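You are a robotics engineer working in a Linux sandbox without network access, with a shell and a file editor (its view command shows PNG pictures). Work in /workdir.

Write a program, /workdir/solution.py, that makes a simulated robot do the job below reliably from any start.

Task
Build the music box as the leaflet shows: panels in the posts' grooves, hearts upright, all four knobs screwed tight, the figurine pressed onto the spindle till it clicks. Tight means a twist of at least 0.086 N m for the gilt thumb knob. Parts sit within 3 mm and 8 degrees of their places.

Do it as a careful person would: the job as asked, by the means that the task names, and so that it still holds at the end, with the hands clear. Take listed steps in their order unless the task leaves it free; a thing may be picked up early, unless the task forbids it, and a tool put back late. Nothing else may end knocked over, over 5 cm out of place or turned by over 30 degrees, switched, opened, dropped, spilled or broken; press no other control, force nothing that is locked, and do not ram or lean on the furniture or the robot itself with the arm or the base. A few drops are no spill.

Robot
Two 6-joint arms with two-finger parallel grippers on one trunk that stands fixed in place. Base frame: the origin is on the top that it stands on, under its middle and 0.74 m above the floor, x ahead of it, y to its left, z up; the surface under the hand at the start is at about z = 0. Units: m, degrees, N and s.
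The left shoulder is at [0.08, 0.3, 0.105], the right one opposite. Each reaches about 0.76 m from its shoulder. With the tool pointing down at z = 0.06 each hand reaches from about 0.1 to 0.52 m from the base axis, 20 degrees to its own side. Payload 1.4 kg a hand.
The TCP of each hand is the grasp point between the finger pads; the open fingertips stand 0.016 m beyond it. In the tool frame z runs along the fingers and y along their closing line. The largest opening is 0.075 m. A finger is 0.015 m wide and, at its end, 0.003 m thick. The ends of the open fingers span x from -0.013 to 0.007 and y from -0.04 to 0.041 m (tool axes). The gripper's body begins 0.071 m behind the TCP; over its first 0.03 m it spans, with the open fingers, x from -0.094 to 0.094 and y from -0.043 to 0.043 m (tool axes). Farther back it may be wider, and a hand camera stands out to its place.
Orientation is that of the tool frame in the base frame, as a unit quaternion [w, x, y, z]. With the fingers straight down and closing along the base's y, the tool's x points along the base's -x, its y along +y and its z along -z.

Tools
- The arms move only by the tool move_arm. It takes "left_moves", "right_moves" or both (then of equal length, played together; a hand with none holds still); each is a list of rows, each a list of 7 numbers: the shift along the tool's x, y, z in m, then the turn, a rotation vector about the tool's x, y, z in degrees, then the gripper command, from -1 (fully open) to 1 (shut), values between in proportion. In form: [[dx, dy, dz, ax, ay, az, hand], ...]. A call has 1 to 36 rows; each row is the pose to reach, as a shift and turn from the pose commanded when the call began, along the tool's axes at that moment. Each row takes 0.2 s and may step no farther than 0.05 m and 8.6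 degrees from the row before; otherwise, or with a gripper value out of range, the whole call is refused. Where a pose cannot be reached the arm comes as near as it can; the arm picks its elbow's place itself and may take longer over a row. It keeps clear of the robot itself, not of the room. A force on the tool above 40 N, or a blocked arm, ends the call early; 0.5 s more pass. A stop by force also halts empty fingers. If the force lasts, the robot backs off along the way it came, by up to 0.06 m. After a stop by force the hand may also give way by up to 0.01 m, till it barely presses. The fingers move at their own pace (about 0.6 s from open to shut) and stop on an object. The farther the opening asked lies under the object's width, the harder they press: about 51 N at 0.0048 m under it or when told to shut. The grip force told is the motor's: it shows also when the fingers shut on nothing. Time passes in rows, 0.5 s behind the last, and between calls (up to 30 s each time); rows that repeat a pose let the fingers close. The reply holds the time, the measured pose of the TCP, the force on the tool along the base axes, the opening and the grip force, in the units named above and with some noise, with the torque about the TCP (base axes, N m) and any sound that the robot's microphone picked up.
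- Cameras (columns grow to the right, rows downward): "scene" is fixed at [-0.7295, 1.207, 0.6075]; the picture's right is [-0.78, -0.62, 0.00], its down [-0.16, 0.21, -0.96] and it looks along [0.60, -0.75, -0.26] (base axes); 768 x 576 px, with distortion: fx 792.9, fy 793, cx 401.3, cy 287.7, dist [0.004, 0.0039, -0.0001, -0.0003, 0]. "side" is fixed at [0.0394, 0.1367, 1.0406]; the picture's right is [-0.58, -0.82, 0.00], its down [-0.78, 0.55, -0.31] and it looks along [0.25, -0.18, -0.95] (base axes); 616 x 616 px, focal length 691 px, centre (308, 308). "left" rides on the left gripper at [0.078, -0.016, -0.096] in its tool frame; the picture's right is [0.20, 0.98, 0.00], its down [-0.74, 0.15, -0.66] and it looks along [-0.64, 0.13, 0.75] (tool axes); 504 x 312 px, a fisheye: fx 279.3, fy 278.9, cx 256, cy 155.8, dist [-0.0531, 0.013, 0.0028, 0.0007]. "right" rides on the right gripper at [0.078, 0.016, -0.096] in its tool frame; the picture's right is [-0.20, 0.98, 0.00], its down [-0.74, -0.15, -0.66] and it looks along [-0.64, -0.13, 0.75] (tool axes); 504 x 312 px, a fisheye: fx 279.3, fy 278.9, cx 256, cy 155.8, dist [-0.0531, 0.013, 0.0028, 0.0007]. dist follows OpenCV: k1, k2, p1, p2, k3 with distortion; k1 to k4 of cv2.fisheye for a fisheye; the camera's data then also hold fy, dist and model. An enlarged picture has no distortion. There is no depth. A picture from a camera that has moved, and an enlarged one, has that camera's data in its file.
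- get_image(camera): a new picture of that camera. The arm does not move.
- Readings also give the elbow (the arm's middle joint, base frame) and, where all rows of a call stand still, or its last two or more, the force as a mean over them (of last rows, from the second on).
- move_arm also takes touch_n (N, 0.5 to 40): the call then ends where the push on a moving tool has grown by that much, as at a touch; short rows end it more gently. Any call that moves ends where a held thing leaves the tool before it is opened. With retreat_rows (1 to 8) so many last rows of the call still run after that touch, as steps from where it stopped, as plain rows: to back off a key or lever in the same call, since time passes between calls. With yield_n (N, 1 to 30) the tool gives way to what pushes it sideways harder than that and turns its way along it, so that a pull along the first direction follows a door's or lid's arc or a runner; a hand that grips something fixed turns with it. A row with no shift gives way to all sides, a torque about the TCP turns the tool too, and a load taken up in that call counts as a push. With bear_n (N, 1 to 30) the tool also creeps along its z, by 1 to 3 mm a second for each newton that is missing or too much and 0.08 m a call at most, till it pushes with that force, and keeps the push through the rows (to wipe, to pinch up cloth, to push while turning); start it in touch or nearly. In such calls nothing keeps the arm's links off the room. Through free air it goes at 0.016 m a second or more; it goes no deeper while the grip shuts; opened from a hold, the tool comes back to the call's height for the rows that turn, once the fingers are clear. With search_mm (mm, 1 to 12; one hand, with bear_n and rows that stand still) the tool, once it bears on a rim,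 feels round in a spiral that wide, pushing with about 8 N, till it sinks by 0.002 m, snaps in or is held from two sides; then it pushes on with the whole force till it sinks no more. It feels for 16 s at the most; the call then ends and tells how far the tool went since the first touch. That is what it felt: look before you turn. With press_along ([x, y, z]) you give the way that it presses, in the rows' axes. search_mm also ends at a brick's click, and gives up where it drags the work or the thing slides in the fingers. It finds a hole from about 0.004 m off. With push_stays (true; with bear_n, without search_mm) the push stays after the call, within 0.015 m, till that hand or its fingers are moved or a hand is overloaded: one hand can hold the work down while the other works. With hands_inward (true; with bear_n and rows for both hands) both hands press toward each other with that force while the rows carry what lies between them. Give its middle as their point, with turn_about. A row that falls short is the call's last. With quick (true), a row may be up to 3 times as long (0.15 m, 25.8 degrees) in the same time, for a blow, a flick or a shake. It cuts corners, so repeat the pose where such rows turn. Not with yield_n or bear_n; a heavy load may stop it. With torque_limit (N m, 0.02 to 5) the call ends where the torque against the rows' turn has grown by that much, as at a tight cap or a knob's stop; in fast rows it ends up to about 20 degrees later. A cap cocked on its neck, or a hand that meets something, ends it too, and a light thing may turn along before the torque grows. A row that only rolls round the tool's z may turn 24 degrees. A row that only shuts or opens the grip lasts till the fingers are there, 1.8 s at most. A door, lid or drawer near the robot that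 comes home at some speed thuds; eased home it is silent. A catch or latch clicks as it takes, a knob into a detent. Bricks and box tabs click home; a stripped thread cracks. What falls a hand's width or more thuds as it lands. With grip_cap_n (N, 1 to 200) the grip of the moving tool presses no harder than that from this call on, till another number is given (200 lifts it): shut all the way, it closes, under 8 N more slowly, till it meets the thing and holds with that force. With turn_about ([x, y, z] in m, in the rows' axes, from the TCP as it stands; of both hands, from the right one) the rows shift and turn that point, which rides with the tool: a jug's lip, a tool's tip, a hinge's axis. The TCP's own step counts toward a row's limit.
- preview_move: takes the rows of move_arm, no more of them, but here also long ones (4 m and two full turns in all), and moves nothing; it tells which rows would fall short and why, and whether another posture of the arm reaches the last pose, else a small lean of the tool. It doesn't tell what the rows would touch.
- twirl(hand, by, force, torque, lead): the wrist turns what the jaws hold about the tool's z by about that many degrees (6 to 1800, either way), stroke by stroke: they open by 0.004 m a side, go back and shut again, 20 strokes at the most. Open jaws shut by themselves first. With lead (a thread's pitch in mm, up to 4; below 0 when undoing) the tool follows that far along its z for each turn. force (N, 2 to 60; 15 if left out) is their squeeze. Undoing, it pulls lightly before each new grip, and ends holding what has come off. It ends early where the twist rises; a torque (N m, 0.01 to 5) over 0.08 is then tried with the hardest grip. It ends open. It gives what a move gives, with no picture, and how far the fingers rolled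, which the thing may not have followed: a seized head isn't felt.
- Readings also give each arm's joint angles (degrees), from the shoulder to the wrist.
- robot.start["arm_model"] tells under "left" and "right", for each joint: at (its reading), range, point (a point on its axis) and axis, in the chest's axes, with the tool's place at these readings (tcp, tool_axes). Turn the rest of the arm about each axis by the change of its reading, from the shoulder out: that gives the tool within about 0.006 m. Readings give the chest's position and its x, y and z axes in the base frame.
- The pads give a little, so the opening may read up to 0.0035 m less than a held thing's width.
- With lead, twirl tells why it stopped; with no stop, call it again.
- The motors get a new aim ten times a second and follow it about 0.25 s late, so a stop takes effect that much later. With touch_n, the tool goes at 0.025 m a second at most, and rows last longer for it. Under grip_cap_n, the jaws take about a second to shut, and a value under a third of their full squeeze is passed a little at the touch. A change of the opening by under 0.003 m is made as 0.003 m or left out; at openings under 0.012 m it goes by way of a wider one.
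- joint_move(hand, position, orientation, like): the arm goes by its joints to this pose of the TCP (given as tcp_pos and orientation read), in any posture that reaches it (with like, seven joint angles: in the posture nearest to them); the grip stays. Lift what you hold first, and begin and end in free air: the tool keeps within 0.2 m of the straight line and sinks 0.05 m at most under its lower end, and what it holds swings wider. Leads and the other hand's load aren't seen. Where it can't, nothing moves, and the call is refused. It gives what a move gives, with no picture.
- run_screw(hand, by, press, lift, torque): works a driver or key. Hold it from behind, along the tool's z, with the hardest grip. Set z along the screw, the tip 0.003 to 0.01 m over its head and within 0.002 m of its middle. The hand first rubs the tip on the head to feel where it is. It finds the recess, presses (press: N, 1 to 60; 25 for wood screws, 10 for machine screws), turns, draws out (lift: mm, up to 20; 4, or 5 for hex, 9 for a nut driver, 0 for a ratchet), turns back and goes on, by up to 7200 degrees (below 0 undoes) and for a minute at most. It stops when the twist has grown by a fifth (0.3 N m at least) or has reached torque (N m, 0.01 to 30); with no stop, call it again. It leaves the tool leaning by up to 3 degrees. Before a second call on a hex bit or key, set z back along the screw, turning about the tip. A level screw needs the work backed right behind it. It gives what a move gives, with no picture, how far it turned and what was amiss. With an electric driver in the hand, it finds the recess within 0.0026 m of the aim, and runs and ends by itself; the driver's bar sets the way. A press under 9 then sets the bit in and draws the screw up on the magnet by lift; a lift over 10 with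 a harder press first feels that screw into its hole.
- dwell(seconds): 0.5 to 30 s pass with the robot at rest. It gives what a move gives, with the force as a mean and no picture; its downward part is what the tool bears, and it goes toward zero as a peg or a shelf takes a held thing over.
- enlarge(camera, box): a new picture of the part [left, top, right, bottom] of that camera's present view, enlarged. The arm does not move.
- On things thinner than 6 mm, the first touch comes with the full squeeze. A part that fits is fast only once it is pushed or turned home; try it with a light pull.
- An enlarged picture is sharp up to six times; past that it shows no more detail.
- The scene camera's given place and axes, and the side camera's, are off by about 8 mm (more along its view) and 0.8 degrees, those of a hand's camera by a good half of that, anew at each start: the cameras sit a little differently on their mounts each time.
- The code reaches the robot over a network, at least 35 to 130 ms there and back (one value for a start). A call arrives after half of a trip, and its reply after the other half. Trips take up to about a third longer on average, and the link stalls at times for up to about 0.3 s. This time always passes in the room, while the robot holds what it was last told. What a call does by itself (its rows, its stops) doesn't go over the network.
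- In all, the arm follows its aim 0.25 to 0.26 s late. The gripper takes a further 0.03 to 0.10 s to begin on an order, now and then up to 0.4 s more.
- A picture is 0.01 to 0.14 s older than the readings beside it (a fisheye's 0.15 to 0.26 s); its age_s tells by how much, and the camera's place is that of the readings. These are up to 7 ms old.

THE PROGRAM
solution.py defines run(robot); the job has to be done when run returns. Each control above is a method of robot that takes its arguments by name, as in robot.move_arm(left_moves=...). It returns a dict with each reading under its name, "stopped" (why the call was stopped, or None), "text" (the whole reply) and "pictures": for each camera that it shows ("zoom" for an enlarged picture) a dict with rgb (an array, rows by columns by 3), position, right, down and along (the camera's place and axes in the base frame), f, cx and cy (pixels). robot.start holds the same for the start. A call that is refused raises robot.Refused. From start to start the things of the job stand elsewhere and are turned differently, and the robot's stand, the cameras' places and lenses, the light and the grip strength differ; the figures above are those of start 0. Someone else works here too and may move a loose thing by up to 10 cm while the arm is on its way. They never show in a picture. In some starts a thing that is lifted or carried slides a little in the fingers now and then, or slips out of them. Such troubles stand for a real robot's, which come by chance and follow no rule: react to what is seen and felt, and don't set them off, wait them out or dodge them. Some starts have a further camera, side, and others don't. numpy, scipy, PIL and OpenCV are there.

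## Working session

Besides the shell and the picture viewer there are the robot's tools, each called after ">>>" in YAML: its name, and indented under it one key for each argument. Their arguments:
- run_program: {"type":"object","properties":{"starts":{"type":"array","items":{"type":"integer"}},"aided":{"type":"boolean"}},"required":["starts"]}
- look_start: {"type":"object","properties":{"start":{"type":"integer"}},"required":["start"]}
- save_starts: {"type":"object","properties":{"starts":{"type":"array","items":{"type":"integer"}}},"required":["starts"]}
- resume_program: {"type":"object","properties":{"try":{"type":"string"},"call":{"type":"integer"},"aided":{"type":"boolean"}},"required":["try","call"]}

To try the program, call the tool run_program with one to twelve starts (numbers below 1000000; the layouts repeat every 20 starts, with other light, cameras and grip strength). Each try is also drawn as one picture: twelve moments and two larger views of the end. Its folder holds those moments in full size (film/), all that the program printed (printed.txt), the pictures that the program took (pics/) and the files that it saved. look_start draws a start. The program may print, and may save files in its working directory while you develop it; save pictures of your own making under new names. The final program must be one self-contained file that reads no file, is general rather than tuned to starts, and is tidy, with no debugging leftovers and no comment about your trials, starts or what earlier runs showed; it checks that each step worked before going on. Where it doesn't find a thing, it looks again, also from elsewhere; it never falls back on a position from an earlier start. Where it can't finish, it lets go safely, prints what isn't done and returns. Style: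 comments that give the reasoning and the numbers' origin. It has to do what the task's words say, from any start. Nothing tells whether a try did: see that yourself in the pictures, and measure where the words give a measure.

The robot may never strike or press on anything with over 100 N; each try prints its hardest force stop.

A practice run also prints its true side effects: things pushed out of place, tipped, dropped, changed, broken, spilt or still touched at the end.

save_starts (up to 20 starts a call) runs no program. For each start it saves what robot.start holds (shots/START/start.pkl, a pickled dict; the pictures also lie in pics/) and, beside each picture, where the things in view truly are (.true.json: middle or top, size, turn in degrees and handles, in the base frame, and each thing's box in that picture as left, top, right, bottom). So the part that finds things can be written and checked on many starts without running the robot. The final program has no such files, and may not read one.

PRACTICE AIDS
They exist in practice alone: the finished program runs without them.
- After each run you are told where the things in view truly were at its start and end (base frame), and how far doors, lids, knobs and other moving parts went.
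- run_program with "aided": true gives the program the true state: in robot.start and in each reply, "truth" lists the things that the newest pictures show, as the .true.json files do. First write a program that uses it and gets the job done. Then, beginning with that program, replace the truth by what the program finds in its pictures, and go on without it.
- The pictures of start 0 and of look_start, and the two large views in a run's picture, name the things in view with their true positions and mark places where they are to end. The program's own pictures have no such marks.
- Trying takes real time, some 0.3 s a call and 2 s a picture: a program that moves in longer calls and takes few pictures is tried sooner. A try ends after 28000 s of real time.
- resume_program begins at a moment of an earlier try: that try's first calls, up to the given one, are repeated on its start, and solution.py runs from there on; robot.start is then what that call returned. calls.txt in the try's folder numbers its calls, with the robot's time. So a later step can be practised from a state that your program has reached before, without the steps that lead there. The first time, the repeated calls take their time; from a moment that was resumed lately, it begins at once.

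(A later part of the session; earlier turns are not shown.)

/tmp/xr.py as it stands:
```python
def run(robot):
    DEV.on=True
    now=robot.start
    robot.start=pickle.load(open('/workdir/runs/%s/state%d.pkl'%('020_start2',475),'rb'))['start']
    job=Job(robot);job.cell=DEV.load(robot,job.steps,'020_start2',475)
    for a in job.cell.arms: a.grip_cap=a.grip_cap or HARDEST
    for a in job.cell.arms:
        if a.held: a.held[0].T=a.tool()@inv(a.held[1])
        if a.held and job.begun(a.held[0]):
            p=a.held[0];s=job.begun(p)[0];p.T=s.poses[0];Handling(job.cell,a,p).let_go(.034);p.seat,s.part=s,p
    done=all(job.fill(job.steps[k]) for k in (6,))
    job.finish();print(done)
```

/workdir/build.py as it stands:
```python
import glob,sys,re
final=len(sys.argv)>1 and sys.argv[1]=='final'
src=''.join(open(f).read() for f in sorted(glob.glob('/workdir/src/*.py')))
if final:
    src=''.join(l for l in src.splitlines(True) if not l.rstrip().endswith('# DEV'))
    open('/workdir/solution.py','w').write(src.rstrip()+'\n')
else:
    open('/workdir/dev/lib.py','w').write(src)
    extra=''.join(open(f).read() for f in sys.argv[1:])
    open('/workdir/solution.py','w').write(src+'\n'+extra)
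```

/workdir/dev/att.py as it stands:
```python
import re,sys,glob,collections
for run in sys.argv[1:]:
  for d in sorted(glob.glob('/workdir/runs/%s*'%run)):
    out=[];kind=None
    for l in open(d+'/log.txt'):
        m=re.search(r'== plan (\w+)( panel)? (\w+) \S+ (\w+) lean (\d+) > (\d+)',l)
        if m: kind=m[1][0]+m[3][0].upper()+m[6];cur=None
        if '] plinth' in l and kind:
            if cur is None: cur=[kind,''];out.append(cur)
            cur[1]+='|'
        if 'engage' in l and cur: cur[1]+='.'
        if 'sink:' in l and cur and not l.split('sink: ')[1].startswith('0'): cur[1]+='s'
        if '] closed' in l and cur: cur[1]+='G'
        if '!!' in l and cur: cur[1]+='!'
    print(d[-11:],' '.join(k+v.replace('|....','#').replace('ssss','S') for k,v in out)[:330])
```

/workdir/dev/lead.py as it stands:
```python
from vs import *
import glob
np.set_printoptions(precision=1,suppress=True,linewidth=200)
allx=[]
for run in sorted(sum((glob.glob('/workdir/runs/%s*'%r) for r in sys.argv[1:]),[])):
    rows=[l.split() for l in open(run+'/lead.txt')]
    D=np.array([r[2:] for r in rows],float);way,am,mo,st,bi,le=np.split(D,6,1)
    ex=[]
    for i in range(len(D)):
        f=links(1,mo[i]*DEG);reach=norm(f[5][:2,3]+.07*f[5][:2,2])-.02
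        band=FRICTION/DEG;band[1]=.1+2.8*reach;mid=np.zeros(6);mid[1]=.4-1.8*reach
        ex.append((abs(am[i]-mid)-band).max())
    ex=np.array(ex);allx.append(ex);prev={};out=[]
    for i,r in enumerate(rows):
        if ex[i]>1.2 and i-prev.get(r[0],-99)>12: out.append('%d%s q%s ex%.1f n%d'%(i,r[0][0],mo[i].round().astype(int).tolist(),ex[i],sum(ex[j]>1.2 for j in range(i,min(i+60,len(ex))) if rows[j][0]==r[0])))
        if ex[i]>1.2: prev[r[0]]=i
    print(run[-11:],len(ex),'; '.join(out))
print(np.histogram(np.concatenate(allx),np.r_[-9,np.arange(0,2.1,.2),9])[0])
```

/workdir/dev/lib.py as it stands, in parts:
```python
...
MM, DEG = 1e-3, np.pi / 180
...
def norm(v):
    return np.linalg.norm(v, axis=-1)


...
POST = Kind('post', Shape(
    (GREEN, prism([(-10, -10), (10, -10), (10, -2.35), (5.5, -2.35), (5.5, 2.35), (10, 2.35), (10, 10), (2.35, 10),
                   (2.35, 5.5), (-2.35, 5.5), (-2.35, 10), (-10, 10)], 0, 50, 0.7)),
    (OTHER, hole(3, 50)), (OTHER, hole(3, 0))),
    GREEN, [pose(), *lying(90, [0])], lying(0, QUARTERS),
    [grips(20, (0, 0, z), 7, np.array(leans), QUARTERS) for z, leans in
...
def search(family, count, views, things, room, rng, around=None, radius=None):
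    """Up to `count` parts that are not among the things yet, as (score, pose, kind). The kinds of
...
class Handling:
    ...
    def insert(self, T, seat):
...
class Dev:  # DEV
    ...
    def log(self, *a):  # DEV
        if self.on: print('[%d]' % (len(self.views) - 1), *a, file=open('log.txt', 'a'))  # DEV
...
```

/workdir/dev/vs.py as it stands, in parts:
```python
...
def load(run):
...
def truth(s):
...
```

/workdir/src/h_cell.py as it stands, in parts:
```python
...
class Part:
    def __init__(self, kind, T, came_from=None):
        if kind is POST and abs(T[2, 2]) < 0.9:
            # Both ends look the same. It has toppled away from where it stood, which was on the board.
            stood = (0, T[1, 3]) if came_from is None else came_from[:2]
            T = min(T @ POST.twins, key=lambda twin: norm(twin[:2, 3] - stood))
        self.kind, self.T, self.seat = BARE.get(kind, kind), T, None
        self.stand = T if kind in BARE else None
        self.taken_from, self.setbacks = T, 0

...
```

>>> run_program:
  starts: [44,65,66,70,59,43]

```text
start 44: the program ran to its end; ended at 1651 s after 819 calls; force stops 0; side effects: none; picture: runs/033_start44/film.png
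truly, at the start (base frame, m): musical movement middle [0.478, 0.1, 0.054], turned -62.0 degrees; grooved corner post middle [0.35, 0.143, 0.043], turned -70.0 degrees; grooved corner post middle [0.427, -0.061, 0.043], turned 87.0 degrees; grooved corner post middle [0.167, -0.021, 0.02], turned -93.0 degrees; grooved corner post middle [0.265, -0.133, 0.043], turned 21.0 degrees; long striped panel middle [0.42, 0.24, 0.041], turned -90.0 degrees; long striped panel middle [0.36, 0.24, 0.041], turned -90.0 degrees; short striped panel middle [0.3, 0.24, 0.041], turned -90.0 degrees; short striped panel middle [0.24, 0.24, 0.041], turned -90.0 degrees; music box deck middle [0.419, -0.299, 0.027], turned 171.0 degrees; gilt thumb knob middle [0.27, -0.22, 0.028], turned -90.0 degrees; gilt thumb knob middle [0.27, -0.275, 0.028], turned -90.0 degrees; gilt thumb knob middle [0.27, -0.33, 0.028], turned -90.0 degrees; gilt thumb knob middle [0.27, -0.385, 0.028], turned -90.0 degrees; turntable figurine middle [0.475, -0.402, 0.034], turned 33.0 degrees; pink baby t-shirt middle [0.268, 0.476, 0.034], its own corners (two of the hem, then the upper outer ends) [[0.22, 0.437, 0.002], [0.251, 0.454, 0.002], [0.348, 0.425, 0.006], [0.231, 0.566, 0.001]], the middle of its top edge [0.348, 0.519, 0.008], 23% lying open
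truly, at the end (base frame, m): musical movement middle [0.345, -0.07, 0.067], turned -91.0 degrees; grooved corner post middle [0.382, -0.023, 0.053], turned 179.0 degrees; grooved corner post middle [0.308, -0.118, 0.053], turned 0.0 degrees; grooved corner post middle [0.381, -0.119, 0.053], turned -180.0 degrees; grooved corner post middle [0.31, -0.022, 0.053], turned -91.0 degrees; long striped panel middle [0.309, -0.069, 0.054], turned -91.0 degrees; long striped panel middle [0.382, -0.071, 0.054], turned -91.0 degrees; short striped panel middle [0.345, -0.118, 0.054], turned 179.0 degrees; short striped panel middle [0.346, -0.022, 0.054], turned -1.0 degrees; music box deck middle [0.345, -0.071, 0.086], turned -91.0 degrees; gilt thumb knob middle [0.31, -0.022, 0.093], turned 54.0 degrees; gilt thumb knob middle [0.382, -0.022, 0.093], turned 48.0 degrees; gilt thumb knob middle [0.381, -0.118, 0.093], turned 59.0 degrees; gilt thumb knob middle [0.309, -0.118, 0.093], turned 32.0 degrees; turntable figurine middle [0.345, -0.07, 0.127], turned -90.0 degrees; pink baby t-shirt middle [0.268, 0.476, 0.034], its own corners (two of the hem, then the upper outer ends) [[0.22, 0.437, 0.002], [0.251, 0.454, 0.002], [0.348, 0.425, 0.006], [0.231, 0.566, 0.001]], the middle of its top edge [0.348, 0.519, 0.008], 23% lying open
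The music box is built.

start 65: the program ran to its end; ended at 1580 s after 812 calls; force stops 0; side effects: none; picture: runs/033_start65/film.png
truly, at the start (base frame, m): musical movement middle [0.464, -0.022, 0.054], turned -170.0 degrees; grooved corner post middle [0.446, -0.153, 0.043], turned 152.0 degrees; grooved corner post middle [0.494, -0.124, 0.043], turned 97.0 degrees; grooved corner post middle [0.252, -0.099, 0.043], turned -89.0 degrees; grooved corner post middle [0.136, 0.028, 0.01], turned 84.0 degrees; long striped panel middle [0.42, 0.24, 0.041], turned -90.0 degrees; long striped panel middle [0.36, 0.24, 0.041], turned -90.0 degrees; short striped panel middle [0.3, 0.24, 0.041], turned -90.0 degrees; short striped panel middle [0.24, 0.24, 0.041], turned -90.0 degrees; music box deck middle [0.431, -0.298, 0.027], turned 37.0 degrees; gilt thumb knob middle [0.27, -0.22, 0.028], turned -90.0 degrees; gilt thumb knob middle [0.27, -0.275, 0.028], turned -90.0 degrees; gilt thumb knob middle [0.27, -0.33, 0.028], turned -90.0 degrees; gilt thumb knob middle [0.27, -0.385, 0.028], turned -90.0 degrees; turntable figurine middle [0.346, -0.435, 0.034], turned -21.0 degrees; pink baby t-shirt middle [0.268, 0.476, 0.034], its own corners (two of the hem, then the upper outer ends) [[0.22, 0.437, 0.002], [0.251, 0.454, 0.002], [0.348, 0.425, 0.006], [0.231, 0.566, 0.001]], the middle of its top edge [0.348, 0.519, 0.008], 23% lying open
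truly, at the end (base frame, m): musical movement middle [0.345, -0.07, 0.067], turned -91.0 degrees; grooved corner post middle [0.382, -0.023, 0.053], turned 179.0 degrees; grooved corner post middle [0.308, -0.117, 0.053], turned 0.0 degrees; grooved corner post middle [0.309, -0.022, 0.053], turned -92.0 degrees; grooved corner post middle [0.381, -0.118, 0.053], turned 89.0 degrees; long striped panel middle [0.381, -0.071, 0.054], turned -91.0 degrees; long striped panel middle [0.308, -0.07, 0.054], turned -91.0 degrees; short striped panel middle [0.344, -0.118, 0.054], turned 179.0 degrees; short striped panel middle [0.346, -0.022, 0.054], turned -1.0 degrees; music box deck middle [0.345, -0.07, 0.086], turned 89.0 degrees; gilt thumb knob middle [0.382, -0.022, 0.093], turned -44.0 degrees; gilt thumb knob middle [0.31, -0.022, 0.093], turned -4.0 degrees; gilt thumb knob middle [0.381, -0.118, 0.093], turned 28.0 degrees; gilt thumb knob middle [0.309, -0.118, 0.093], turned 46.0 degrees; turntable figurine middle [0.345, -0.07, 0.127], turned -91.0 degrees; pink baby t-shirt middle [0.268, 0.476, 0.034], its own corners (two of the hem, then the upper outer ends) [[0.22, 0.437, 0.002], [0.251, 0.454, 0.002], [0.348, 0.425, 0.006], [0.231, 0.566, 0.001]], the middle of its top edge [0.348, 0.519, 0.008], 23% lying open
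The music box is built.

start 66: the program ran to its end; ended at 1524 s after 735 calls; force stops 0; side effects: none; picture: runs/033_start66/film.png
truly, at the start (base frame, m): musical movement middle [0.379, 0.216, 0.054], turned 71.0 degrees; grooved corner post middle [0.423, 0.033, 0.043], turned 81.0 degrees; grooved corner post middle [0.443, 0.196, 0.043], turned 5.0 degrees; grooved corner post middle [0.134, 0.19, 0.01], turned -82.0 degrees; grooved corner post middle [0.2, -0.021, 0.043], turned -156.0 degrees; long striped panel middle [0.42, 0.34, 0.041], turned -90.0 degrees; long striped panel middle [0.36, 0.34, 0.041], turned -90.0 degrees; short striped panel middle [0.3, 0.34, 0.041], turned -90.0 degrees; short striped panel middle [0.24, 0.34, 0.041], turned -90.0 degrees; music box deck middle [0.449, -0.345, 0.027], turned -28.0 degrees; gilt thumb knob middle [0.27, -0.12, 0.028], turned -90.0 degrees; gilt thumb knob middle [0.27, -0.175, 0.028], turned -90.0 degrees; gilt thumb knob middle [0.27, -0.23, 0.028], turned -90.0 degrees; gilt thumb knob middle [0.27, -0.285, 0.028], turned -90.0 degrees; turntable figurine middle [0.319, -0.344, 0.034], turned 175.0 degrees; rose-print napkin middle [0.29, -0.523, 0.018], its own corners [[0.259, -0.455, 0.001], [0.165, -0.549, 0.003], [0.4, -0.551, 0.001], [0.365, -0.447, 0.002]], 27% lying open
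truly, at the end (base frame, m): musical movement middle [0.345, 0.03, 0.067], turned -91.0 degrees; grooved corner post middle [0.382, 0.077, 0.053], turned 179.0 degrees; grooved corner post middle [0.308, -0.018, 0.053], turned 0.0 degrees; grooved corner post middle [0.38, -0.019, 0.053], turned 89.0 degrees; grooved corner post middle [0.31, 0.078, 0.053], turned -90.0 degrees; long striped panel middle [0.381, 0.029, 0.054], turned 89.0 degrees; long striped panel middle [0.309, 0.031, 0.054], turned -91.0 degrees; short striped panel middle [0.344, -0.018, 0.054], turned 179.0 degrees; short striped panel middle [0.346, 0.078, 0.054], turned 179.0 degrees; music box deck middle [0.345, 0.03, 0.086], turned 89.0 degrees; gilt thumb knob middle [0.382, 0.077, 0.093], turned -46.0 degrees; gilt thumb knob middle [0.309, -0.018, 0.093], turned 6.0 degrees; gilt thumb knob middle [0.381, -0.019, 0.093], turned 26.0 degrees; gilt thumb knob middle [0.31, 0.078, 0.093], turned -147.0 degrees; turntable figurine middle [0.345, 0.03, 0.127], turned -90.0 degrees; rose-print napkin middle [0.29, -0.523, 0.018], its own corners [[0.259, -0.455, 0.001], [0.165, -0.549, 0.003], [0.4, -0.551, 0.001], [0.365, -0.447, 0.002]], 27% lying open
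The music box is built.

start 70: the program ran to its end; ended at 1619 s after 773 calls; force stops 0; side effects: none; picture: runs/033_start70/film.png
truly, at the start (base frame, m): musical movement middle [0.322, 0.15, 0.054], turned 8.0 degrees; grooved corner post middle [0.466, 0.124, 0.043], turned 148.0 degrees; grooved corner post middle [0.407, 0.148, 0.043], turned 65.0 degrees; grooved corner post middle [0.211, -0.096, 0.043], turned -18.0 degrees; grooved corner post middle [0.144, -0.155, 0.01], turned -56.0 degrees; long striped panel middle [0.42, 0.24, 0.041], turned -90.0 degrees; long striped panel middle [0.36, 0.24, 0.041], turned -90.0 degrees; short striped panel middle [0.3, 0.24, 0.041], turned -90.0 degrees; short striped panel middle [0.24, 0.24, 0.041], turned -90.0 degrees; music box deck middle [0.368, -0.319, 0.027], turned -3.0 degrees; gilt thumb knob middle [0.27, -0.22, 0.028], turned -90.0 degrees; gilt thumb knob middle [0.27, -0.275, 0.028], turned -90.0 degrees; gilt thumb knob middle [0.27, -0.33, 0.028], turned -90.0 degrees; gilt thumb knob middle [0.27, -0.385, 0.028], turned -90.0 degrees; turntable figurine middle [0.412, -0.555, 0.013], turned 93.0 degrees; pink baby t-shirt middle [0.268, 0.476, 0.034], its own corners (two of the hem, then the upper outer ends) [[0.22, 0.437, 0.002], [0.251, 0.454, 0.002], [0.348, 0.425, 0.006], [0.231, 0.566, 0.001]], the middle of its top edge [0.348, 0.519, 0.008], 23% lying open
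truly, at the end (base frame, m): musical movement middle [0.345, -0.07, 0.067], turned -91.0 degrees; grooved corner post middle [0.382, -0.023, 0.053], turned 179.0 degrees; grooved corner post middle [0.31, -0.022, 0.053], turned -92.0 degrees; grooved corner post middle [0.308, -0.118, 0.053], turned -1.0 degrees; grooved corner post middle [0.381, -0.119, 0.053], turned 89.0 degrees; long striped panel middle [0.381, -0.071, 0.054], turned -91.0 degrees; long striped panel middle [0.309, -0.07, 0.054], turned -91.0 degrees; short striped panel middle [0.344, -0.118, 0.054], turned 179.0 degrees; short striped panel middle [0.345, -0.023, 0.054], turned -1.0 degrees; music box deck middle [0.345, -0.07, 0.086], turned -91.0 degrees; gilt thumb knob middle [0.381, -0.119, 0.093], turned -7.0 degrees; gilt thumb knob middle [0.31, -0.022, 0.093], turned 72.0 degrees; gilt thumb knob middle [0.309, -0.118, 0.093], turned 99.0 degrees; gilt thumb knob middle [0.382, -0.023, 0.093], turned 65.0 degrees; turntable figurine middle [0.345, -0.07, 0.127], turned -89.0 degrees; pink baby t-shirt middle [0.268, 0.476, 0.034], its own corners (two of the hem, then the upper outer ends) [[0.22, 0.437, 0.002], [0.251, 0.454, 0.002], [0.348, 0.425, 0.006], [0.231, 0.566, 0.001]], the middle of its top edge [0.348, 0.519, 0.008], 23% lying open
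The music box is built.

start 59: the program ran to its end; ended at 1610 s after 782 calls; force stops 0; side effects: none; picture: runs/033_start59/film.png
truly, at the start (base frame, m): musical movement middle [0.429, 0.125, 0.054], turned 163.0 degrees; grooved corner post middle [0.264, -0.079, 0.043], turned 152.0 degrees; grooved corner post middle [0.402, 0.026, 0.043], turned 153.0 degrees; grooved corner post middle [0.107, 0.068, 0.025], turned -129.0 degrees; grooved corner post middle [0.144, -0.043, 0.043], turned 108.0 degrees; long striped panel middle [0.37, 0.34, 0.041], turned -90.0 degrees; long striped panel middle [0.31, 0.34, 0.041], turned -90.0 degrees; short striped panel middle [0.25, 0.34, 0.041], turned -90.0 degrees; short striped panel middle [0.19, 0.34, 0.041], turned -90.0 degrees; music box deck middle [0.335, -0.195, 0.027], turned -90.0 degrees; gilt thumb knob middle [0.22, -0.12, 0.028], turned -90.0 degrees; gilt thumb knob middle [0.22, -0.175, 0.028], turned -90.0 degrees; gilt thumb knob middle [0.22, -0.23, 0.028], turned -90.0 degrees; gilt thumb knob middle [0.22, -0.285, 0.028], turned -90.0 degrees; turntable figurine middle [0.424, -0.291, 0.034], turned 4.0 degrees; blue project board middle [0.295, 0.03, 0.015], turned -90.0 degrees
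truly, at the end (base frame, m): musical movement middle [0.295, 0.03, 0.067], turned -91.0 degrees; grooved corner post middle [0.259, -0.018, 0.053], turned -1.0 degrees; grooved corner post middle [0.331, -0.019, 0.053], turned 89.0 degrees; grooved corner post middle [0.26, 0.078, 0.053], turned -91.0 degrees; grooved corner post middle [0.332, 0.077, 0.053], turned 179.0 degrees; long striped panel middle [0.259, 0.03, 0.054], turned 90.0 degrees; long striped panel middle [0.332, 0.029, 0.054], turned 89.0 degrees; short striped panel middle [0.296, 0.077, 0.054], turned 179.0 degrees; short striped panel middle [0.295, -0.018, 0.054], turned 179.0 degrees; music box deck middle [0.295, 0.03, 0.086], turned -91.0 degrees; gilt thumb knob middle [0.26, 0.078, 0.093], turned -39.0 degrees; gilt thumb knob middle [0.259, -0.018, 0.093], turned 67.0 degrees; gilt thumb knob middle [0.332, 0.078, 0.093], turned -66.0 degrees; gilt thumb knob middle [0.331, -0.018, 0.093], turned 34.0 degrees; turntable figurine middle [0.295, 0.03, 0.127], turned -87.0 degrees; rose-print napkin middle [0.24, -0.523, 0.018], its own corners [[0.209, -0.455, 0.001], [0.115, -0.549, 0.003], [0.35, -0.551, 0.001], [0.315, -0.447, 0.002]], 27% lying open
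Setback: the knob is not seen where it was
Setback: the right arm stopped: stopped in row 8 (right hand): the held thing left the tool; the commanded pose is now the measured one
The music box is built.

start 43: the program ran to its end; ended at 1748 s after 864 calls; force stops 0; side effects: none; picture: runs/033_start43/film.png
truly, at the start (base frame, m): musical movement middle [0.452, -0.054, 0.054], turned 94.0 degrees; grooved corner post middle [0.438, 0.03, 0.043], turned -43.0 degrees; grooved corner post middle [0.494, -0.182, 0.043], turned -149.0 degrees; grooved corner post middle [0.168, 0.116, 0.025], turned -64.0 degrees; grooved corner post middle [0.207, 0.095, 0.043], turned -178.0 degrees; long striped panel middle [0.42, 0.24, 0.041], turned -90.0 degrees; long striped panel middle [0.36, 0.24, 0.041], turned -90.0 degrees; short striped panel middle [0.3, 0.24, 0.041], turned -90.0 degrees; short striped panel middle [0.24, 0.24, 0.041], turned -90.0 degrees; music box deck middle [0.374, -0.315, 0.027], turned -176.0 degrees; gilt thumb knob middle [0.27, -0.22, 0.028], turned -90.0 degrees; gilt thumb knob middle [0.27, -0.275, 0.028], turned -90.0 degrees; gilt thumb knob middle [0.27, -0.33, 0.028], turned -90.0 degrees; gilt thumb knob middle [0.27, -0.385, 0.028], turned -90.0 degrees; turntable figurine middle [0.363, -0.478, 0.032], turned -88.0 degrees; pink baby t-shirt middle [0.268, 0.476, 0.034], its own corners (two of the hem, then the upper outer ends) [[0.22, 0.437, 0.002], [0.251, 0.454, 0.002], [0.348, 0.425, 0.006], [0.231, 0.566, 0.001]], the middle of its top edge [0.348, 0.519, 0.008], 23% lying open
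truly, at the end (base frame, m): musical movement middle [0.345, -0.07, 0.067], turned -91.0 degrees; grooved corner post middle [0.31, -0.022, 0.053], turned -90.0 degrees; grooved corner post middle [0.382, -0.023, 0.053], turned 179.0 degrees; grooved corner post middle [0.308, -0.118, 0.053], turned 0.0 degrees; grooved corner post middle [0.38, -0.119, 0.053], turned 90.0 degrees; long striped panel middle [0.309, -0.069, 0.054], turned -91.0 degrees; long striped panel middle [0.381, -0.071, 0.054], turned -91.0 degrees; short striped panel middle [0.344, -0.118, 0.054], turned 179.0 degrees; short striped panel middle [0.346, -0.022, 0.054], turned -1.0 degrees; music box deck middle [0.345, -0.07, 0.086], turned 89.0 degrees; gilt thumb knob middle [0.381, -0.118, 0.093], turned 45.0 degrees; gilt thumb knob middle [0.382, -0.022, 0.093], turned -149.0 degrees; gilt thumb knob middle [0.309, -0.118, 0.093], turned 86.0 degrees; gilt thumb knob middle [0.31, -0.022, 0.093], turned 71.0 degrees; turntable figurine middle [0.345, -0.07, 0.127], turned -89.0 degrees; pink baby t-shirt middle [0.268, 0.476, 0.034], its own corners (two of the hem, then the upper outer ends) [[0.22, 0.437, 0.002], [0.251, 0.454, 0.002], [0.348, 0.425, 0.006], [0.231, 0.566, 0.001]], the middle of its top edge [0.348, 0.519, 0.008], 23% lying open
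Setback: the deck does not go home
The music box is built.
```

```bash
cd /workdir; for r in runs/033_*; do echo $r $(grep -c regain $r/log.txt) regains, $(grep -c "not settled" $r/log.txt) unsettled; done; grep -h regain runs/033_*/log.txt | python3 -c "
import sys,re,numpy as np
m=[]
for l in sys.stdin:
    a=[np.array(x.split(),float) for x in re.findall(r'\[([-\d. e]+)\]',l)[1:]]
    m.append(np.r_[abs(a[0]).max(),abs(a[1]).max()])
m=np.array(m);print(len(m),'lag pct',np.percentile(m[:,0],[10,50,90,100]),'moved pct',np.percentile(m[:,1],[10,50,90,100]))"; cd dev; python3 lead.py 033; python3 att.py 033
```

```text
runs/033_start43 47 regains, 3 unsettled
runs/033_start44 38 regains, 1 unsettled
runs/033_start59 35 regains, 0 unsettled
runs/033_start65 33 regains, 1 unsettled
runs/033_start66 33 regains, 0 unsettled
runs/033_start70 29 regains, 1 unsettled
215 lag pct [0.9  1.5  2.78 4.3 ] moved pct [0.1 0.1 0.2 0.6]
033_start43 219 
033_start44 203 146r q[36, 7, 99, 78, 76, -116] ex1.3 n1
033_start59 176 
033_start65 198 
033_start66 138 
033_start70 174 
[103 352 414 173  45  14   6   1   0   0   0   0]
033_start43 mR8|. pR10|.ss pR10|.SGs pL20|..S pR20|..S lL23|.. lL29|. sL22|.S sR39|. dR15|.SGSGS! dR15|.SG kR14|. kR15|. kR16|. kR14|.. fR15|.
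033_start44 mL14#|.s pR10|.SGs pR10|..S pR10|.s pL20|.SGss lL22#s lL29#|.. sL23|.S sR41|.. dR8|.SG kR13|. kR14|. kR15|. kR14|. fR7|.
033_start59 mL8#|. pR20|.Ss pL10|.sss pL20|.ss pR10|. lL16|.S lL23|..S sL15|.S sL31|..S dR15|.Ssss kR15|. kR14|. kL14|.. kL24|.. fR15|.
033_start65 mR15|.. pR20|.Ss pR20|.SGs pR20|.SGss pR30|.SGs lL23|.S lL30|. sL22|..S sR38|.s dR15|. kR15|. kR14|. kR14|. kR14|.. fR15|.
033_start66 mL7|.. pL20|. pL20|..S pL10|.S pR20|..ss lL16|. lL22|.S sL16|. sL22#|..S dR15|.sss kR14|.. kR14|.. kR14|.. kL14|. fL15|.
033_start70 mL14|. pR10|.SGs pR10|.SGs pL20|.SG pL20|..s lL22#|.ss lL30#|.s sL23|.sss sR40|. dR15|.ss kR14|. kR14|. kR15|. kR14|. fR15|.
```

```bash
cd /workdir; grep -n "found post\|plan post\|trouble" runs/033_start44/log.txt | cut -c1-140; echo; awk '/plan deck/{c++} /plan knob/{exit} c>=1' runs/033_start43/log.txt | grep -v "plinth\|state" | cut -c1-170
```

```text
13:[19] found post 0.56 [82.3  9.1 42.6]
14:[19] found post 0.58 [-79.8 -62.8  42.8]
15:[19] found post 0.53 [-178.2   48.4   19.9]
16:[19] found post 0.61 [  5.2 213.2  42.7]
49:[26] == plan post right 0.1 seat lean 10 > 10 t=157
55:[28] == plan post right 0.1 seat lean 10 > 10 t=179
76:[35] == plan post right 0.5 seat lean 10 > 10 t=238
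83:[37] == plan post right 0.5 seat lean 10 > 10 t=250
97:[42] == plan post left 10.6 regrip lean 7 > 20 t=294
103:[44] == plan post left 10.5 regrip lean 6 > 25 t=311
106:[45] == plan post right 6.2 regrip lean 40 > 50 t=324
112:[47] == plan post right 5.4 regrip lean 40 > 50 t=345
115:[48] == plan post right 0.2 seat lean 10 > 10 t=361
122:[50] == plan post right 0.1 seat lean 10 > 10 t=374
136:[53] == plan post left 1.3 seat lean 20 > 20 t=407
144:[55] == plan post left 1.2 seat lean 20 > 20 t=427

[74] == plan deck right 0.3 seat lean 15 > 15 t=652
[75] spot deck 0.43 [ 0.1 -0.1  0.1  0.4  0.3 -0.1]
[75] settled after 0 [ 1.6 -0.3  0.   0.4  0.4 -0.3]
[75] settled after 0 [ 0.7 -0.1 -0.7  0.1  0.1  0. ]
[75] closed 42.9 of 43.8 56.9
[76] feel 0.49 [-0.1  0.7 -0.5 -0.2 -0.  -0.1]
[76] == plan deck right 0.2 seat lean 15 > 15 t=664
[77] feel 0.56 [ 0.1  0.  -0.   0.   0.1 -0. ]
[78] settled after 1 [-0.2 -0.4  0.2  0.1 -0.5 -0.1]
[78] settled after 6 [ 0.5  0.1 -0.7 -0.3  0.2  0.4]
[78] engage: sank 7.7 off [ 0.6  0.3  0.6 -0.9  0.4] [-3.6 -3.3 -1.8]
[78] sink: 0 left 4.1 [5.8 4.7 3.4]
[78] sink: 0 left 3.7 [3.2 4.4 6. ]
[78] sink: 1 left 2.9 [-0.9 -0.1  6.3]
[78] sink: 2 left 3.6 [1.9 3.  2.2]
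[78] sink: 3 left 3.5 [3.  3.4 4.8]
[78] sink: 4 left 2.9 [1.5 2.1 8.4]
[79] regain right [ 0.   1.1 -1.4  0.8 -0.1 -0.6] moved [-0.1 -0.  -0.   0.  -0.   0.1] at [ 40.3  15.9  82.8  67.6 100.6  35.5]
[81] seen 0.54 [ 1.3 -1.3  4.1 -0.  -0.1  0.1]
[81] settled after 0 [ 0.5  1.3  0.  -0.2 -0.4  0.2]
[81] settled after 1 [-0.8 -0.1  1.  -0.1 -0.3 -0.5]
[81] closed 42.9 of 42.9 57.0
[82] feel 0.51 [ 0.5 -0.   0.1  0.2  0.2  0.4]
[82] sink: 0 left 4.0 [3.6 1.8 8.9]
[82] sink: 1 left 4.0 [ 1.4 -0.6  7.2]
[82] sink: 2 left 3.9 [ 2.3 -0.1  9.1]
[82] sink: 3 left 4.6 [4.4 2.  5.2]
[82] sink: 4 left 4.0 [-0.5 -1.5  4.9]
[83] regain right [-0.1  0.9 -1.6  1.  -0.1 -0.6] moved [ 0.  -0.  -0.   0.1 -0.   0. ] at [ 39.8  15.9  83.5  67.1 100.2  34.9]
[85] seen 0.54 [ 1.2 -0.9  4.2  0.  -0.1 -0. ]
[85] settled after 0 [-0.3 -1.   0.  -0.2 -0.1  0.2]
[85] settled after 0 [ 0.7 -0.1 -0.3  0.  -0.3 -0.1]
[85] closed 42.9 of 42.9 56.8
[86] feel 0.54 [ 0.2 -0.1 -0.3  0.1 -0.   0.1]
[86] sink: 0 left 3.6 [3.6 2.5 6.3]
[86] sink: 1 left 3.0 [ 0.1 -1.2  7.2]
[86] sink: 2 left 2.5 [ 0.7 -1.6  5. ]
[86] sink: 3 left 3.2 [4.6 3.  3.1]
[86] sink: 4 left 2.3 [-0.6 -1.3  6.1]
[87] regain right [-0.2  0.9 -1.1  0.7  0.  -0.6] moved [ 0.1 -0.1  0.   0.   0.   0. ] at [39.8 16.1 82.8 67.5 99.7 35.9]
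[89] seen 0.50 [ 1.2  0.8  2.3  2.2 -0.1 -0.4]
[89] !! trouble Trouble('the deck does not go home')
[89] == plan deck right 0.3 seat lean 15 > 15 t=789
[90] spot deck 0.47 [-0.1  0.2 -0.  -0.2  0.1  0. ]
[90] settled after 0 [ 1.3  0.4  0.  -0.6 -0.1  0.2]
[90] settled after 1 [-0.1 -0.3  0.6  0.  -0.3  0. ]
[90] closed 42.6 of 43.8 56.7
[91] feel 0.55 [ 0.7  0.6  0.5  0.   0.  -0.4]
[91] == plan deck right 0.2 seat lean 14 > 15 t=800
[91] regain right [ 0.7  1.5 -2.   0.9  0.9  1. ] moved [-0.  -0.1  0.1 -0.1  0.1  0.1] at [ 39.7  17.4  80.6  72.4 101.8  50.5]
[92] feel 0.51 [-0.  -0.   0.1 -0.1 -0.  -0. ]
[93] settled after 1 [-0.2  0.9 -0.1 -0.1 -0.1 -0. ]
[93] settled after 7 [ 0.5  0.4 -0.5 -0.1 -0.3  0.8]
[93] engage: sank 3.7 off [ 0.7  0.5  0.3 -0.8  0.8] [-0.1 -0.5  0.9]
[93] sink: 0 left 4.6 [4.9 3.5 1.7]
[93] sink: 0 left 4.4 [4.4 4.1 8.4]
[93] sink: 1 left 4.0 [-0.1 -0.2  6.5]
[93] sink: 2 left 3.6 [-0.9  0.8  6.7]
[93] sink: 3 left 4.2 [3.7 2.4 3.7]
[93] sink: 4 left 3.6 [3.9 4.2 4.3]
[94] regain right [ 0.1  0.9 -1.1  0.5 -0.  -0.6] moved [-0.1 -0.1  0.   0.  -0.   0.1] at [ 40.1  17.1  81.4  70.9 102.4  50.9]
[96] seen 0.51 [ 1.3  0.7  2.3  2.  -0.2 -0.4]
[96] settled after 0 [ 1.1  0.4  0.   0.1 -0.4  0.1]
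[96] settled after 0 [ 0.4  0.2  0.9 -0.1 -0.1 -0.2]
[96] closed 42.6 of 42.6 56.7
[97] feel 0.53 [-0.  -0.1 -0.2 -0.   0.2  0. ]
[97] sink: 0 left 0.5 [-3.3 -4.8  0.2]
[98] seen 0.47 [ 0.8 -0.4 -0.1 -0.2 -0.  -0. ]
```

View /workdir/runs/033_start44/film.png

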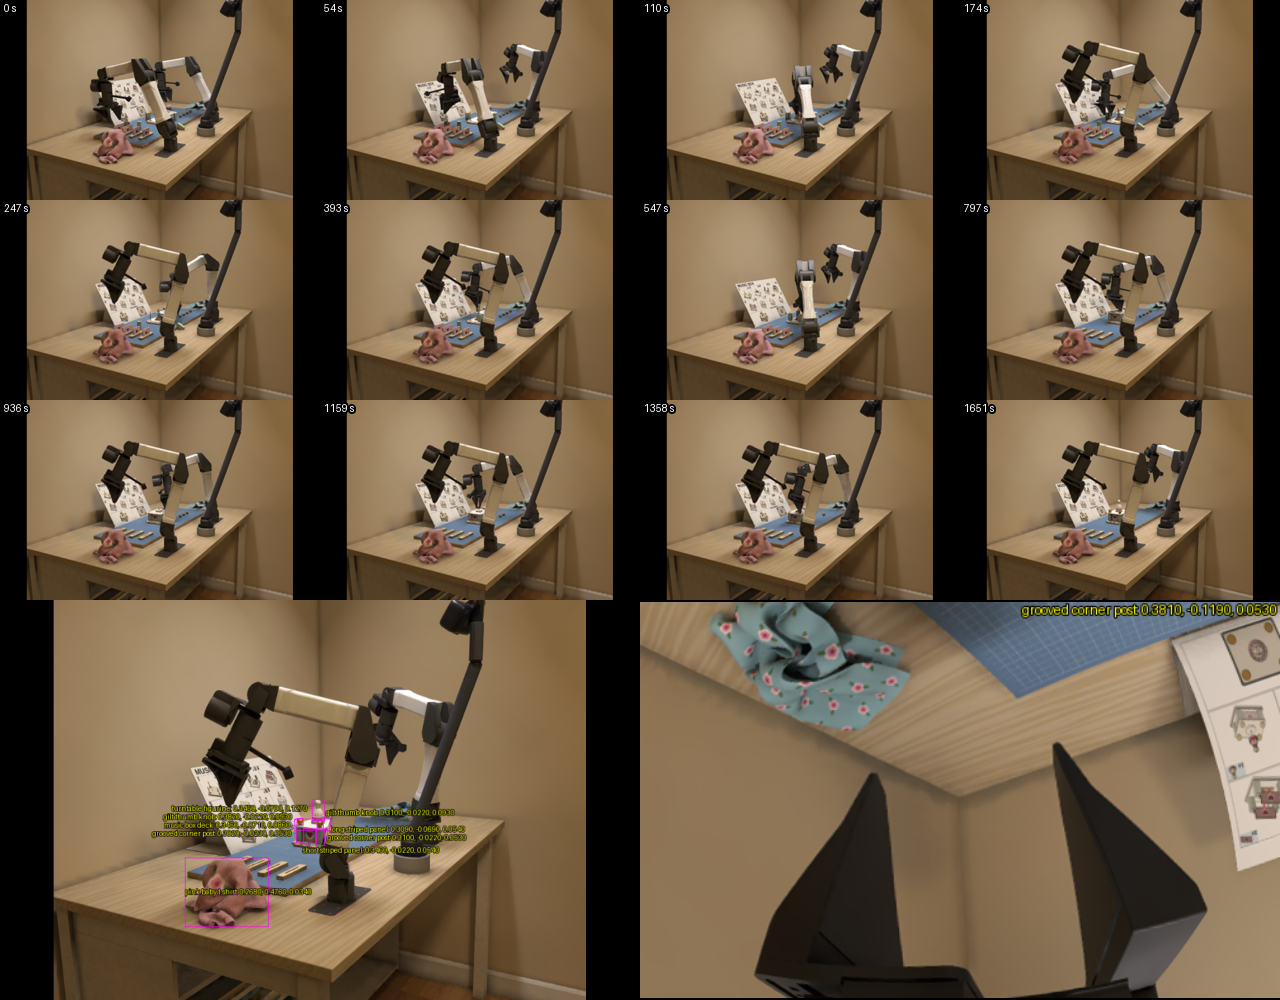

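```bash
cd /workdir/dev; cat > q1.py <<'EOF'
from vs import *
import glob as G
for s in range(20):
    for k,p,yaw,tilt in truth(s):
        if k is POST and abs(tilt)>3: print(s,(p/MM).round(),yaw,tilt)
for run in sorted(G.glob('/workdir/runs/03[23]_*')+G.glob('/workdir/runs/030_*')):
    fs=sorted(G.glob(run+'/state*.pkl'),key=lambda f:int(f.split('state')[-1][:-4]))
    st=pickle.load(open(fs[0],'rb'))
    for i,p in enumerate(st['parts']):
        if p[0]=='post' and p[1][2,2]<0.95:
            print(run[-11:],'foot',(p[1][:3,3]/MM).round(),'axis',p[1][:3,2].round(2).tolist(),'x',p[1][:3,0].round(2).tolist(),'y',p[1][:3,1].round(2).tolist())
            if '44' in run:
                for f in fs[1:8]:
                    q=pickle.load(open(f,'rb'))['parts'][i];print('    ',f.split('/')[-1],(q[1][:3,3]/MM).round(),q[1][:3,2].round(2).tolist(),q[2])
EOF
python3 q1.py
```

```text
4 [-178.   49.   20.] -93.0 63
5 [-209.   98.   10.] 84.0 90
6 [-211.  160.   10.] -82.0 90
10 [-201.  -85.   10.] -56.0 90
16 [-192.  176.   10.] -84.0 90
17 [-210.  -37.   10.] -85.0 90
030_start36 foot [-216.  173.   10.] axis [0.99, 0.11, 0.01] x [-0.0, -0.03, 1.0] y [0.11, -0.99, -0.03]
030_start45 foot [-234.  100.   10.] axis [1.0, -0.09, 0.01] x [0.01, -0.0, -1.0] y [0.09, 1.0, -0.0]
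030_start46 foot [-234.  156.   11.] axis [0.99, 0.14, -0.01] x [-0.14, 0.99, -0.07] y [-0.0, 0.07, 1.0]
030_start50 foot [-180.  -71.   10.] axis [-0.83, -0.56, 0.01] x [0.56, -0.83, 0.0] y [0.0, 0.01, 1.0]
032_start32 foot [-106.  -40.   68.] axis [-0.0, 0.0, -1.0] x [0.92, 0.39, -0.0] y [0.39, -0.92, -0.0]
032_start37 foot [-235.  -38.   10.] axis [1.0, 0.09, -0.0] x [0.0, -0.01, 1.0] y [0.09, -1.0, -0.01]
032_start56 foot [-216.  173.   10.] axis [0.99, 0.11, 0.01] x [-0.0, -0.04, 1.0] y [0.11, -0.99, -0.04]
033_start44 foot [-156.   47.   31.] axis [-0.9, 0.04, -0.44] x [0.43, -0.11, -0.9] y [-0.09, -0.99, 0.08]
     state83.pkl [-156.   47.   31.] [-0.9, 0.04, -0.44] None
     state122.pkl [-156.   47.   31.] [-0.9, 0.04, -0.44] None
     state149.pkl [-156.   47.   31.] [-0.9, 0.04, -0.44] None
     state164.pkl [-78. 130.  28.] [-0.71, -0.71, -0.0] None
     state180.pkl [  13. -129.   18.] [-0.0, 0.0, 1.0] None
     state209.pkl [ 36. -48.  28.] [-0.01, 0.0, 1.0] 2
     state257.pkl [ 36. -48.  28.] [-0.01, 0.0, 1.0] 2
033_start65 foot [-184.   96.    9.] axis [-1.0, 0.1, 0.01] x [0.1, 1.0, 0.01] y [-0.01, 0.01, -1.0]
033_start66 foot [-186.  164.   10.] axis [-0.99, -0.15, 0.01] x [0.15, -0.99, -0.02] y [0.01, -0.02, 1.0]
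033_start70 foot [-180.  -71.   10.] axis [-0.83, -0.56, 0.0] x [0.56, -0.83, -0.01] y [0.01, -0.0, 1.0]
```

```bash
cd /workdir; python3 - <<'EOF'
import sys;sys.path.insert(0,'dev');from ed import *
sub('h_cell.py',"""        if kind is POST and abs(T[2, 2]) < 0.9:
            # Both ends look the same. It has toppled away from where it stood, which was on the board.
            stood = (0, T[1, 3]) if came_from is None else came_from[:2]
            T = min(T @ POST.twins, key=lambda twin: norm(twin[:2, 3] - stood))
""","""        if kind is POST:
            # Both ends look the same. One that stands or leans has its foot down; one that lies flat
            # has toppled away from where it stood, which was on the board.
            stood = (0, T[1, 3]) if came_from is None else came_from[:2]
            T = min(T @ POST.twins, key=lambda twin: twin[2, 3] if abs(T[2, 2]) > 0.2 else norm(twin[:2, 3] - stood))
""")
EOF
python3 build.py; python3 - <<'EOF'
import glob,re,collections
for kind in ('post','deck','panel','movement'):
    print('==',kind);lines=[]
    for f in sorted(glob.glob('/workdir/runs/033_*/log.txt')+glob.glob('/workdir/runs/032_*/log.txt')):
        cur=None;out=[]
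        for l in open(f):
            m=re.search(r'== plan (.*?) (left|right)',l)
            if m:
                if out and any(':1' in o or o.startswith('1:') for o in out): lines.append(f.split('/')[-2][-2:]+' '+' '.join(out))
                cur=m.group(1);out=[]
            if cur and kind in cur:
                m=re.search(r'sink: (\d) left (\S+)',l)
                if m: out.append('%s:%.0f'%(m.group(1),float(m.group(2))))
                m=re.search(r'seen \S+ \[(.*)\]',l)
                if m: v=[float(x) for x in m.group(1).split()];out.append('<z%.0f yaw%.0f>'%(v[2],v[5]))
    print('\n'.join(lines[:26]))
EOF
```

```text
== post
21 0:54 1:54 2:54 3:47 0:35 0:22 0:9 0:2 1:-0 <z0 yaw0>
21 0:54 1:54 2:54 3:54 4:54 <z3 yaw-14> 0:3 1:0 <z1 yaw0>
21 0:35 0:17 0:0 <z-0 yaw0>
21 0:54 1:54 2:54 3:54 4:46 0:30 0:16 0:3 0:3 1:-0 <z0 yaw-1>
27 0:54 1:53 2:53 3:54 4:54 <z3 yaw-15> 0:-0 <z1 yaw-0>
27 0:54 1:54 2:54 3:54 4:54 <z3 yaw15> 0:2 1:-0 <z0 yaw-0>
27 0:54 1:53 2:53 3:53 4:53 <z3 yaw8> 0:3 1:0 <z0 yaw0>
27 0:54 1:53 2:53 3:53 4:53 <z-0 yaw-0>
32 0:54 1:47 0:34 0:21 0:9 0:2 1:3 2:-0 <z1 yaw0>
32 0:54 1:54 2:54 3:54 4:54 <z3 yaw-16> 0:3 1:0 <z1 yaw0>
32 0:54 1:55 2:55 3:54 4:53 <z3 yaw-16> 0:3 1:4 2:2 3:-0 <z1 yaw-0>
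32 0:55 1:54 2:54 3:54 4:54 <z3 yaw-8> 0:4 1:1 0:0 <z0 yaw1>
37 0:44 0:30 0:16 0:2 0:0 <z1 yaw-0>
37 0:54 1:50 0:36 0:22 0:8 0:2 1:-0 <z1 yaw-0>
37 0:44 0:29 0:16 0:3 0:2 1:-0 <z0 yaw-0>
37 0:45 0:32 0:21 0:8 0:2 1:-0 <z0 yaw-0>
38 0:53 1:52 2:52 3:46 0:32 0:18 0:3 0:2 1:-1 <z0 yaw1>
38 0:53 1:52 2:52 3:52 4:52 <z3 yaw-14> 0:4 1:2 2:-1 <z1 yaw-0>
38 0:54 1:50 0:36 0:23 0:10 0:-1 <z0 yaw-0>
38 0:46 0:32 0:16 0:2 0:1 <z-0 yaw-0>
56 0:45 0:30 0:17 0:3 0:-1 <z0 yaw-1>
56 0:53 1:53 2:53 3:53 4:52 <z3 yaw-17> 0:3 1:-0 <z-0 yaw-1>
56 0:54 1:54 2:53 3:53 4:53 <z3 yaw-8> 0:3 1:-1 <z0 yaw-1>
56 0:55 1:56 2:48 0:34 0:18 0:3 0:0 <z0 yaw-0>
43 0:53 1:53 2:44 0:26 0:10 0:-1 <z1 yaw-0>
43 0:54 1:54 2:54 3:54 4:54 <z3 yaw-9> 0:3 1:-0 <z0 yaw-1>
== deck
21 0:5 0:3 1:3 2:-1 <z-0 yaw-0>
32 0:5 0:3 1:2 2:-1 <z-0 yaw-0>
37 0:5 0:4 1:3 2:3 3:3 4:3 <z2 yaw0> 0:-0 <z-0 yaw-0>
38 0:4 0:3 1:2 2:2 3:-2 <z-0 yaw-1>
56 0:7 0:2 1:-1 <z0 yaw0>
43 0:4 0:4 1:3 2:4 3:4 4:3 <z4 yaw0> 0:4 1:4 2:4 3:5 4:4 <z4 yaw-0> 0:4 1:3 2:2 3:3 4:2 <z2 yaw-0>
43 0:5 0:4 1:4 2:4 3:4 4:4 <z2 yaw-0> 0:0 <z-0 yaw-0>
44 0:4 0:3 1:2 2:2 3:1 4:1 <z2 yaw-0> 0:-1 <z-0 yaw-0>
59 0:13 1:12 2:12 3:4 0:1 1:1 2:1 3:1 4:-0 <z0 yaw-0>
66 0:4 0:4 1:3 2:3 3:-1 <z-0 yaw-0>
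70 0:6 0:3 1:3 2:-1 <z0 yaw-0>
== panel
21 0:28 0:13 0:2 0:2 1:2 2:1 3:1 4:1 <z0 yaw0>
21 0:25 0:10 0:2 0:2 1:2 2:2 3:2 4:2 <z0 yaw-0>
21 0:30 0:16 0:4 0:1 <z0 yaw0> <z0 yaw-0>
21 0:30 0:17 0:3 0:2 1:2 2:2 3:2 4:2 <z1 yaw-0>
27 0:26 0:12 0:0 <z0 yaw-0>
27 0:25 0:10 0:0 <z3 yaw-1> <z0 yaw-0>
27 0:27 0:14 0:0 <z3 yaw-0> <z0 yaw-0>
27 0:27 0:14 0:-0 <z2 yaw-0> <z0 yaw0>
32 0:29 0:15 0:2 0:2 1:1 2:1 3:1 4:2 <z0 yaw0>
32 0:27 0:12 0:2 0:1 1:1 2:1 3:1 4:1 <z3 yaw0> <z0 yaw0>
32 0:30 0:15 0:2 0:0 <z1 yaw0>
37 0:30 0:16 0:2 0:0 <z1 yaw0>
37 0:28 0:15 0:1 0:-0 <z1 yaw1>
37 0:27 0:14 0:1 0:0 <z1 yaw-0>
37 0:26 0:12 0:1 0:1 1:1 <z1 yaw-1>
38 0:29 0:17 0:4 0:1 <z3 yaw0> <z0 yaw0>
38 0:26 0:10 0:1 0:1 <z3 yaw0> <z0 yaw0>
38 0:21 0:5 0:1 1:0 <z1 yaw-0>
38 0:27 0:10 0:1 0:1 1:1 <z1 yaw-0>
56 0:28 0:14 0:2 0:1 1:1 2:1 3:1 4:2 <z0 yaw0>
56 0:22 0:5 0:2 1:1 <z2 yaw0> <z1 yaw-0>
56 0:26 0:10 0:1 0:1 1:1 2:1 3:2 4:2 <z0 yaw-0>
56 0:24 0:8 0:3 1:2 2:3 3:2 4:1 <z1 yaw-0>
43 0:24 0:10 0:1 0:-0 <z1 yaw1>
43 0:26 0:12 0:2 0:0 <z2 yaw1> <z0 yaw-0>
43 0:27 0:13 0:1 0:1 1:1 2:2 3:1 4:1 <z0 yaw-0>
== movement
32 0:1 1:-0 <z-0 yaw0>
56 0:1 1:-0 <z-0 yaw-0>
44 0:1 1:-0 <z-0 yaw-0>
```

```bash
cd /workdir; cat dev/rs.sh dev/xr.py; grep -n "state\|plan" runs/033_start65/log.txt | sed -n 1,40p | cut -c1-100
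```

```text
# rs.sh run call which
cd /workdir; sed "s/RUN/'$1'/g; s/CALL/$2/g; s/WHICH/$3/" dev/xr.py > /tmp/xr.py; python3 build.py /tmp/xr.py
def run(robot):
    DEV.on=True
    now=robot.start
    robot.start=pickle.load(open('/workdir/runs/%s/state%d.pkl'%(RUN,CALL),'rb'))['start']
    job=Job(robot);job.cell=DEV.load(robot,job.steps,RUN,CALL)
    for a in job.cell.arms: a.grip_cap=a.grip_cap or HARDEST
    for a in job.cell.arms:
        if a.held: a.held[0].T=a.tool()@inv(a.held[1])
        if a.held and job.begun(a.held[0]):
            p=a.held[0];s=job.begun(p)[0];p.T=s.poses[0];Handling(job.cell,a,p).let_go(.034);p.seat,s.part=s,p
    done=all(job.fill(job.steps[k]) for k in WHICH)
    job.finish();print(done)
20:[15] state 35
21:[15] == plan movement right 5.1 regrip lean 15 > 15 t=64
24:[16] state 39
25:[16] == plan movement right 0.6 seat lean 15 > 15 t=85
32:[18] == plan movement right 0.2 seat lean 15 > 15 t=97
41:[21] state 65
42:[21] == plan post right 0.6 seat lean 20 > 20 t=126
49:[23] == plan post right 0.4 seat lean 20 > 20 t=141
66:[26] state 94
67:[26] == plan post left 10.6 regrip lean 11 > 10 t=185
74:[28] == plan post left 10.6 regrip lean 11 > 10 t=205
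76:[29] state 111
77:[29] == plan post left 6.5 regrip lean 40 > 50 t=216
84:[31] == plan post left 5.9 regrip lean 40 > 51 t=233
86:[32] state 127
87:[32] == plan post right 0.6 seat lean 20 > 20 t=247
93:[34] == plan post right 0.4 seat lean 20 > 20 t=267
113:[41] state 170
114:[41] == plan post right 0.9 seat lean 20 > 20 t=333
121:[43] == plan post right 0.7 seat lean 20 > 20 t=345
142:[50] state 213
143:[50] == plan post right 2.0 seat lean 30 > 30 t=413
149:[52] == plan post right 0.9 seat lean 30 > 30 t=427
169:[59] state 254
170:[59] == plan long panel left 0.8 seat lean 23 > 23 t=491
179:[61] == plan long panel left 0.5 seat lean 22 > 23 t=508
197:[66] state 288
198:[66] == plan long panel left 1.8 seat lean 30 > 30 t=552
205:[68] == plan long panel left 1.1 seat lean 30 > 30 t=566
219:[73] state 315
220:[73] == plan short panel left 1.2 seat lean 23 > 22 t=593
227:[75] == plan short panel left 0.8 seat lean 22 > 22 t=604
245:[80] state 346
246:[80] == plan short panel right 2.7 seat lean 37 > 37 t=654
254:[82] == plan short panel right 1.4 seat lean 38 > 38 t=678
269:[87] state 383
270:[87] == plan deck right 0.3 seat lean 15 > 15 t=718
276:[89] == plan deck right 0.2 seat lean 15 > 15 t=729
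285:[92] state 403
286:[92] == plan knob right 0.7 seat lean 15 > 15 t=746
```

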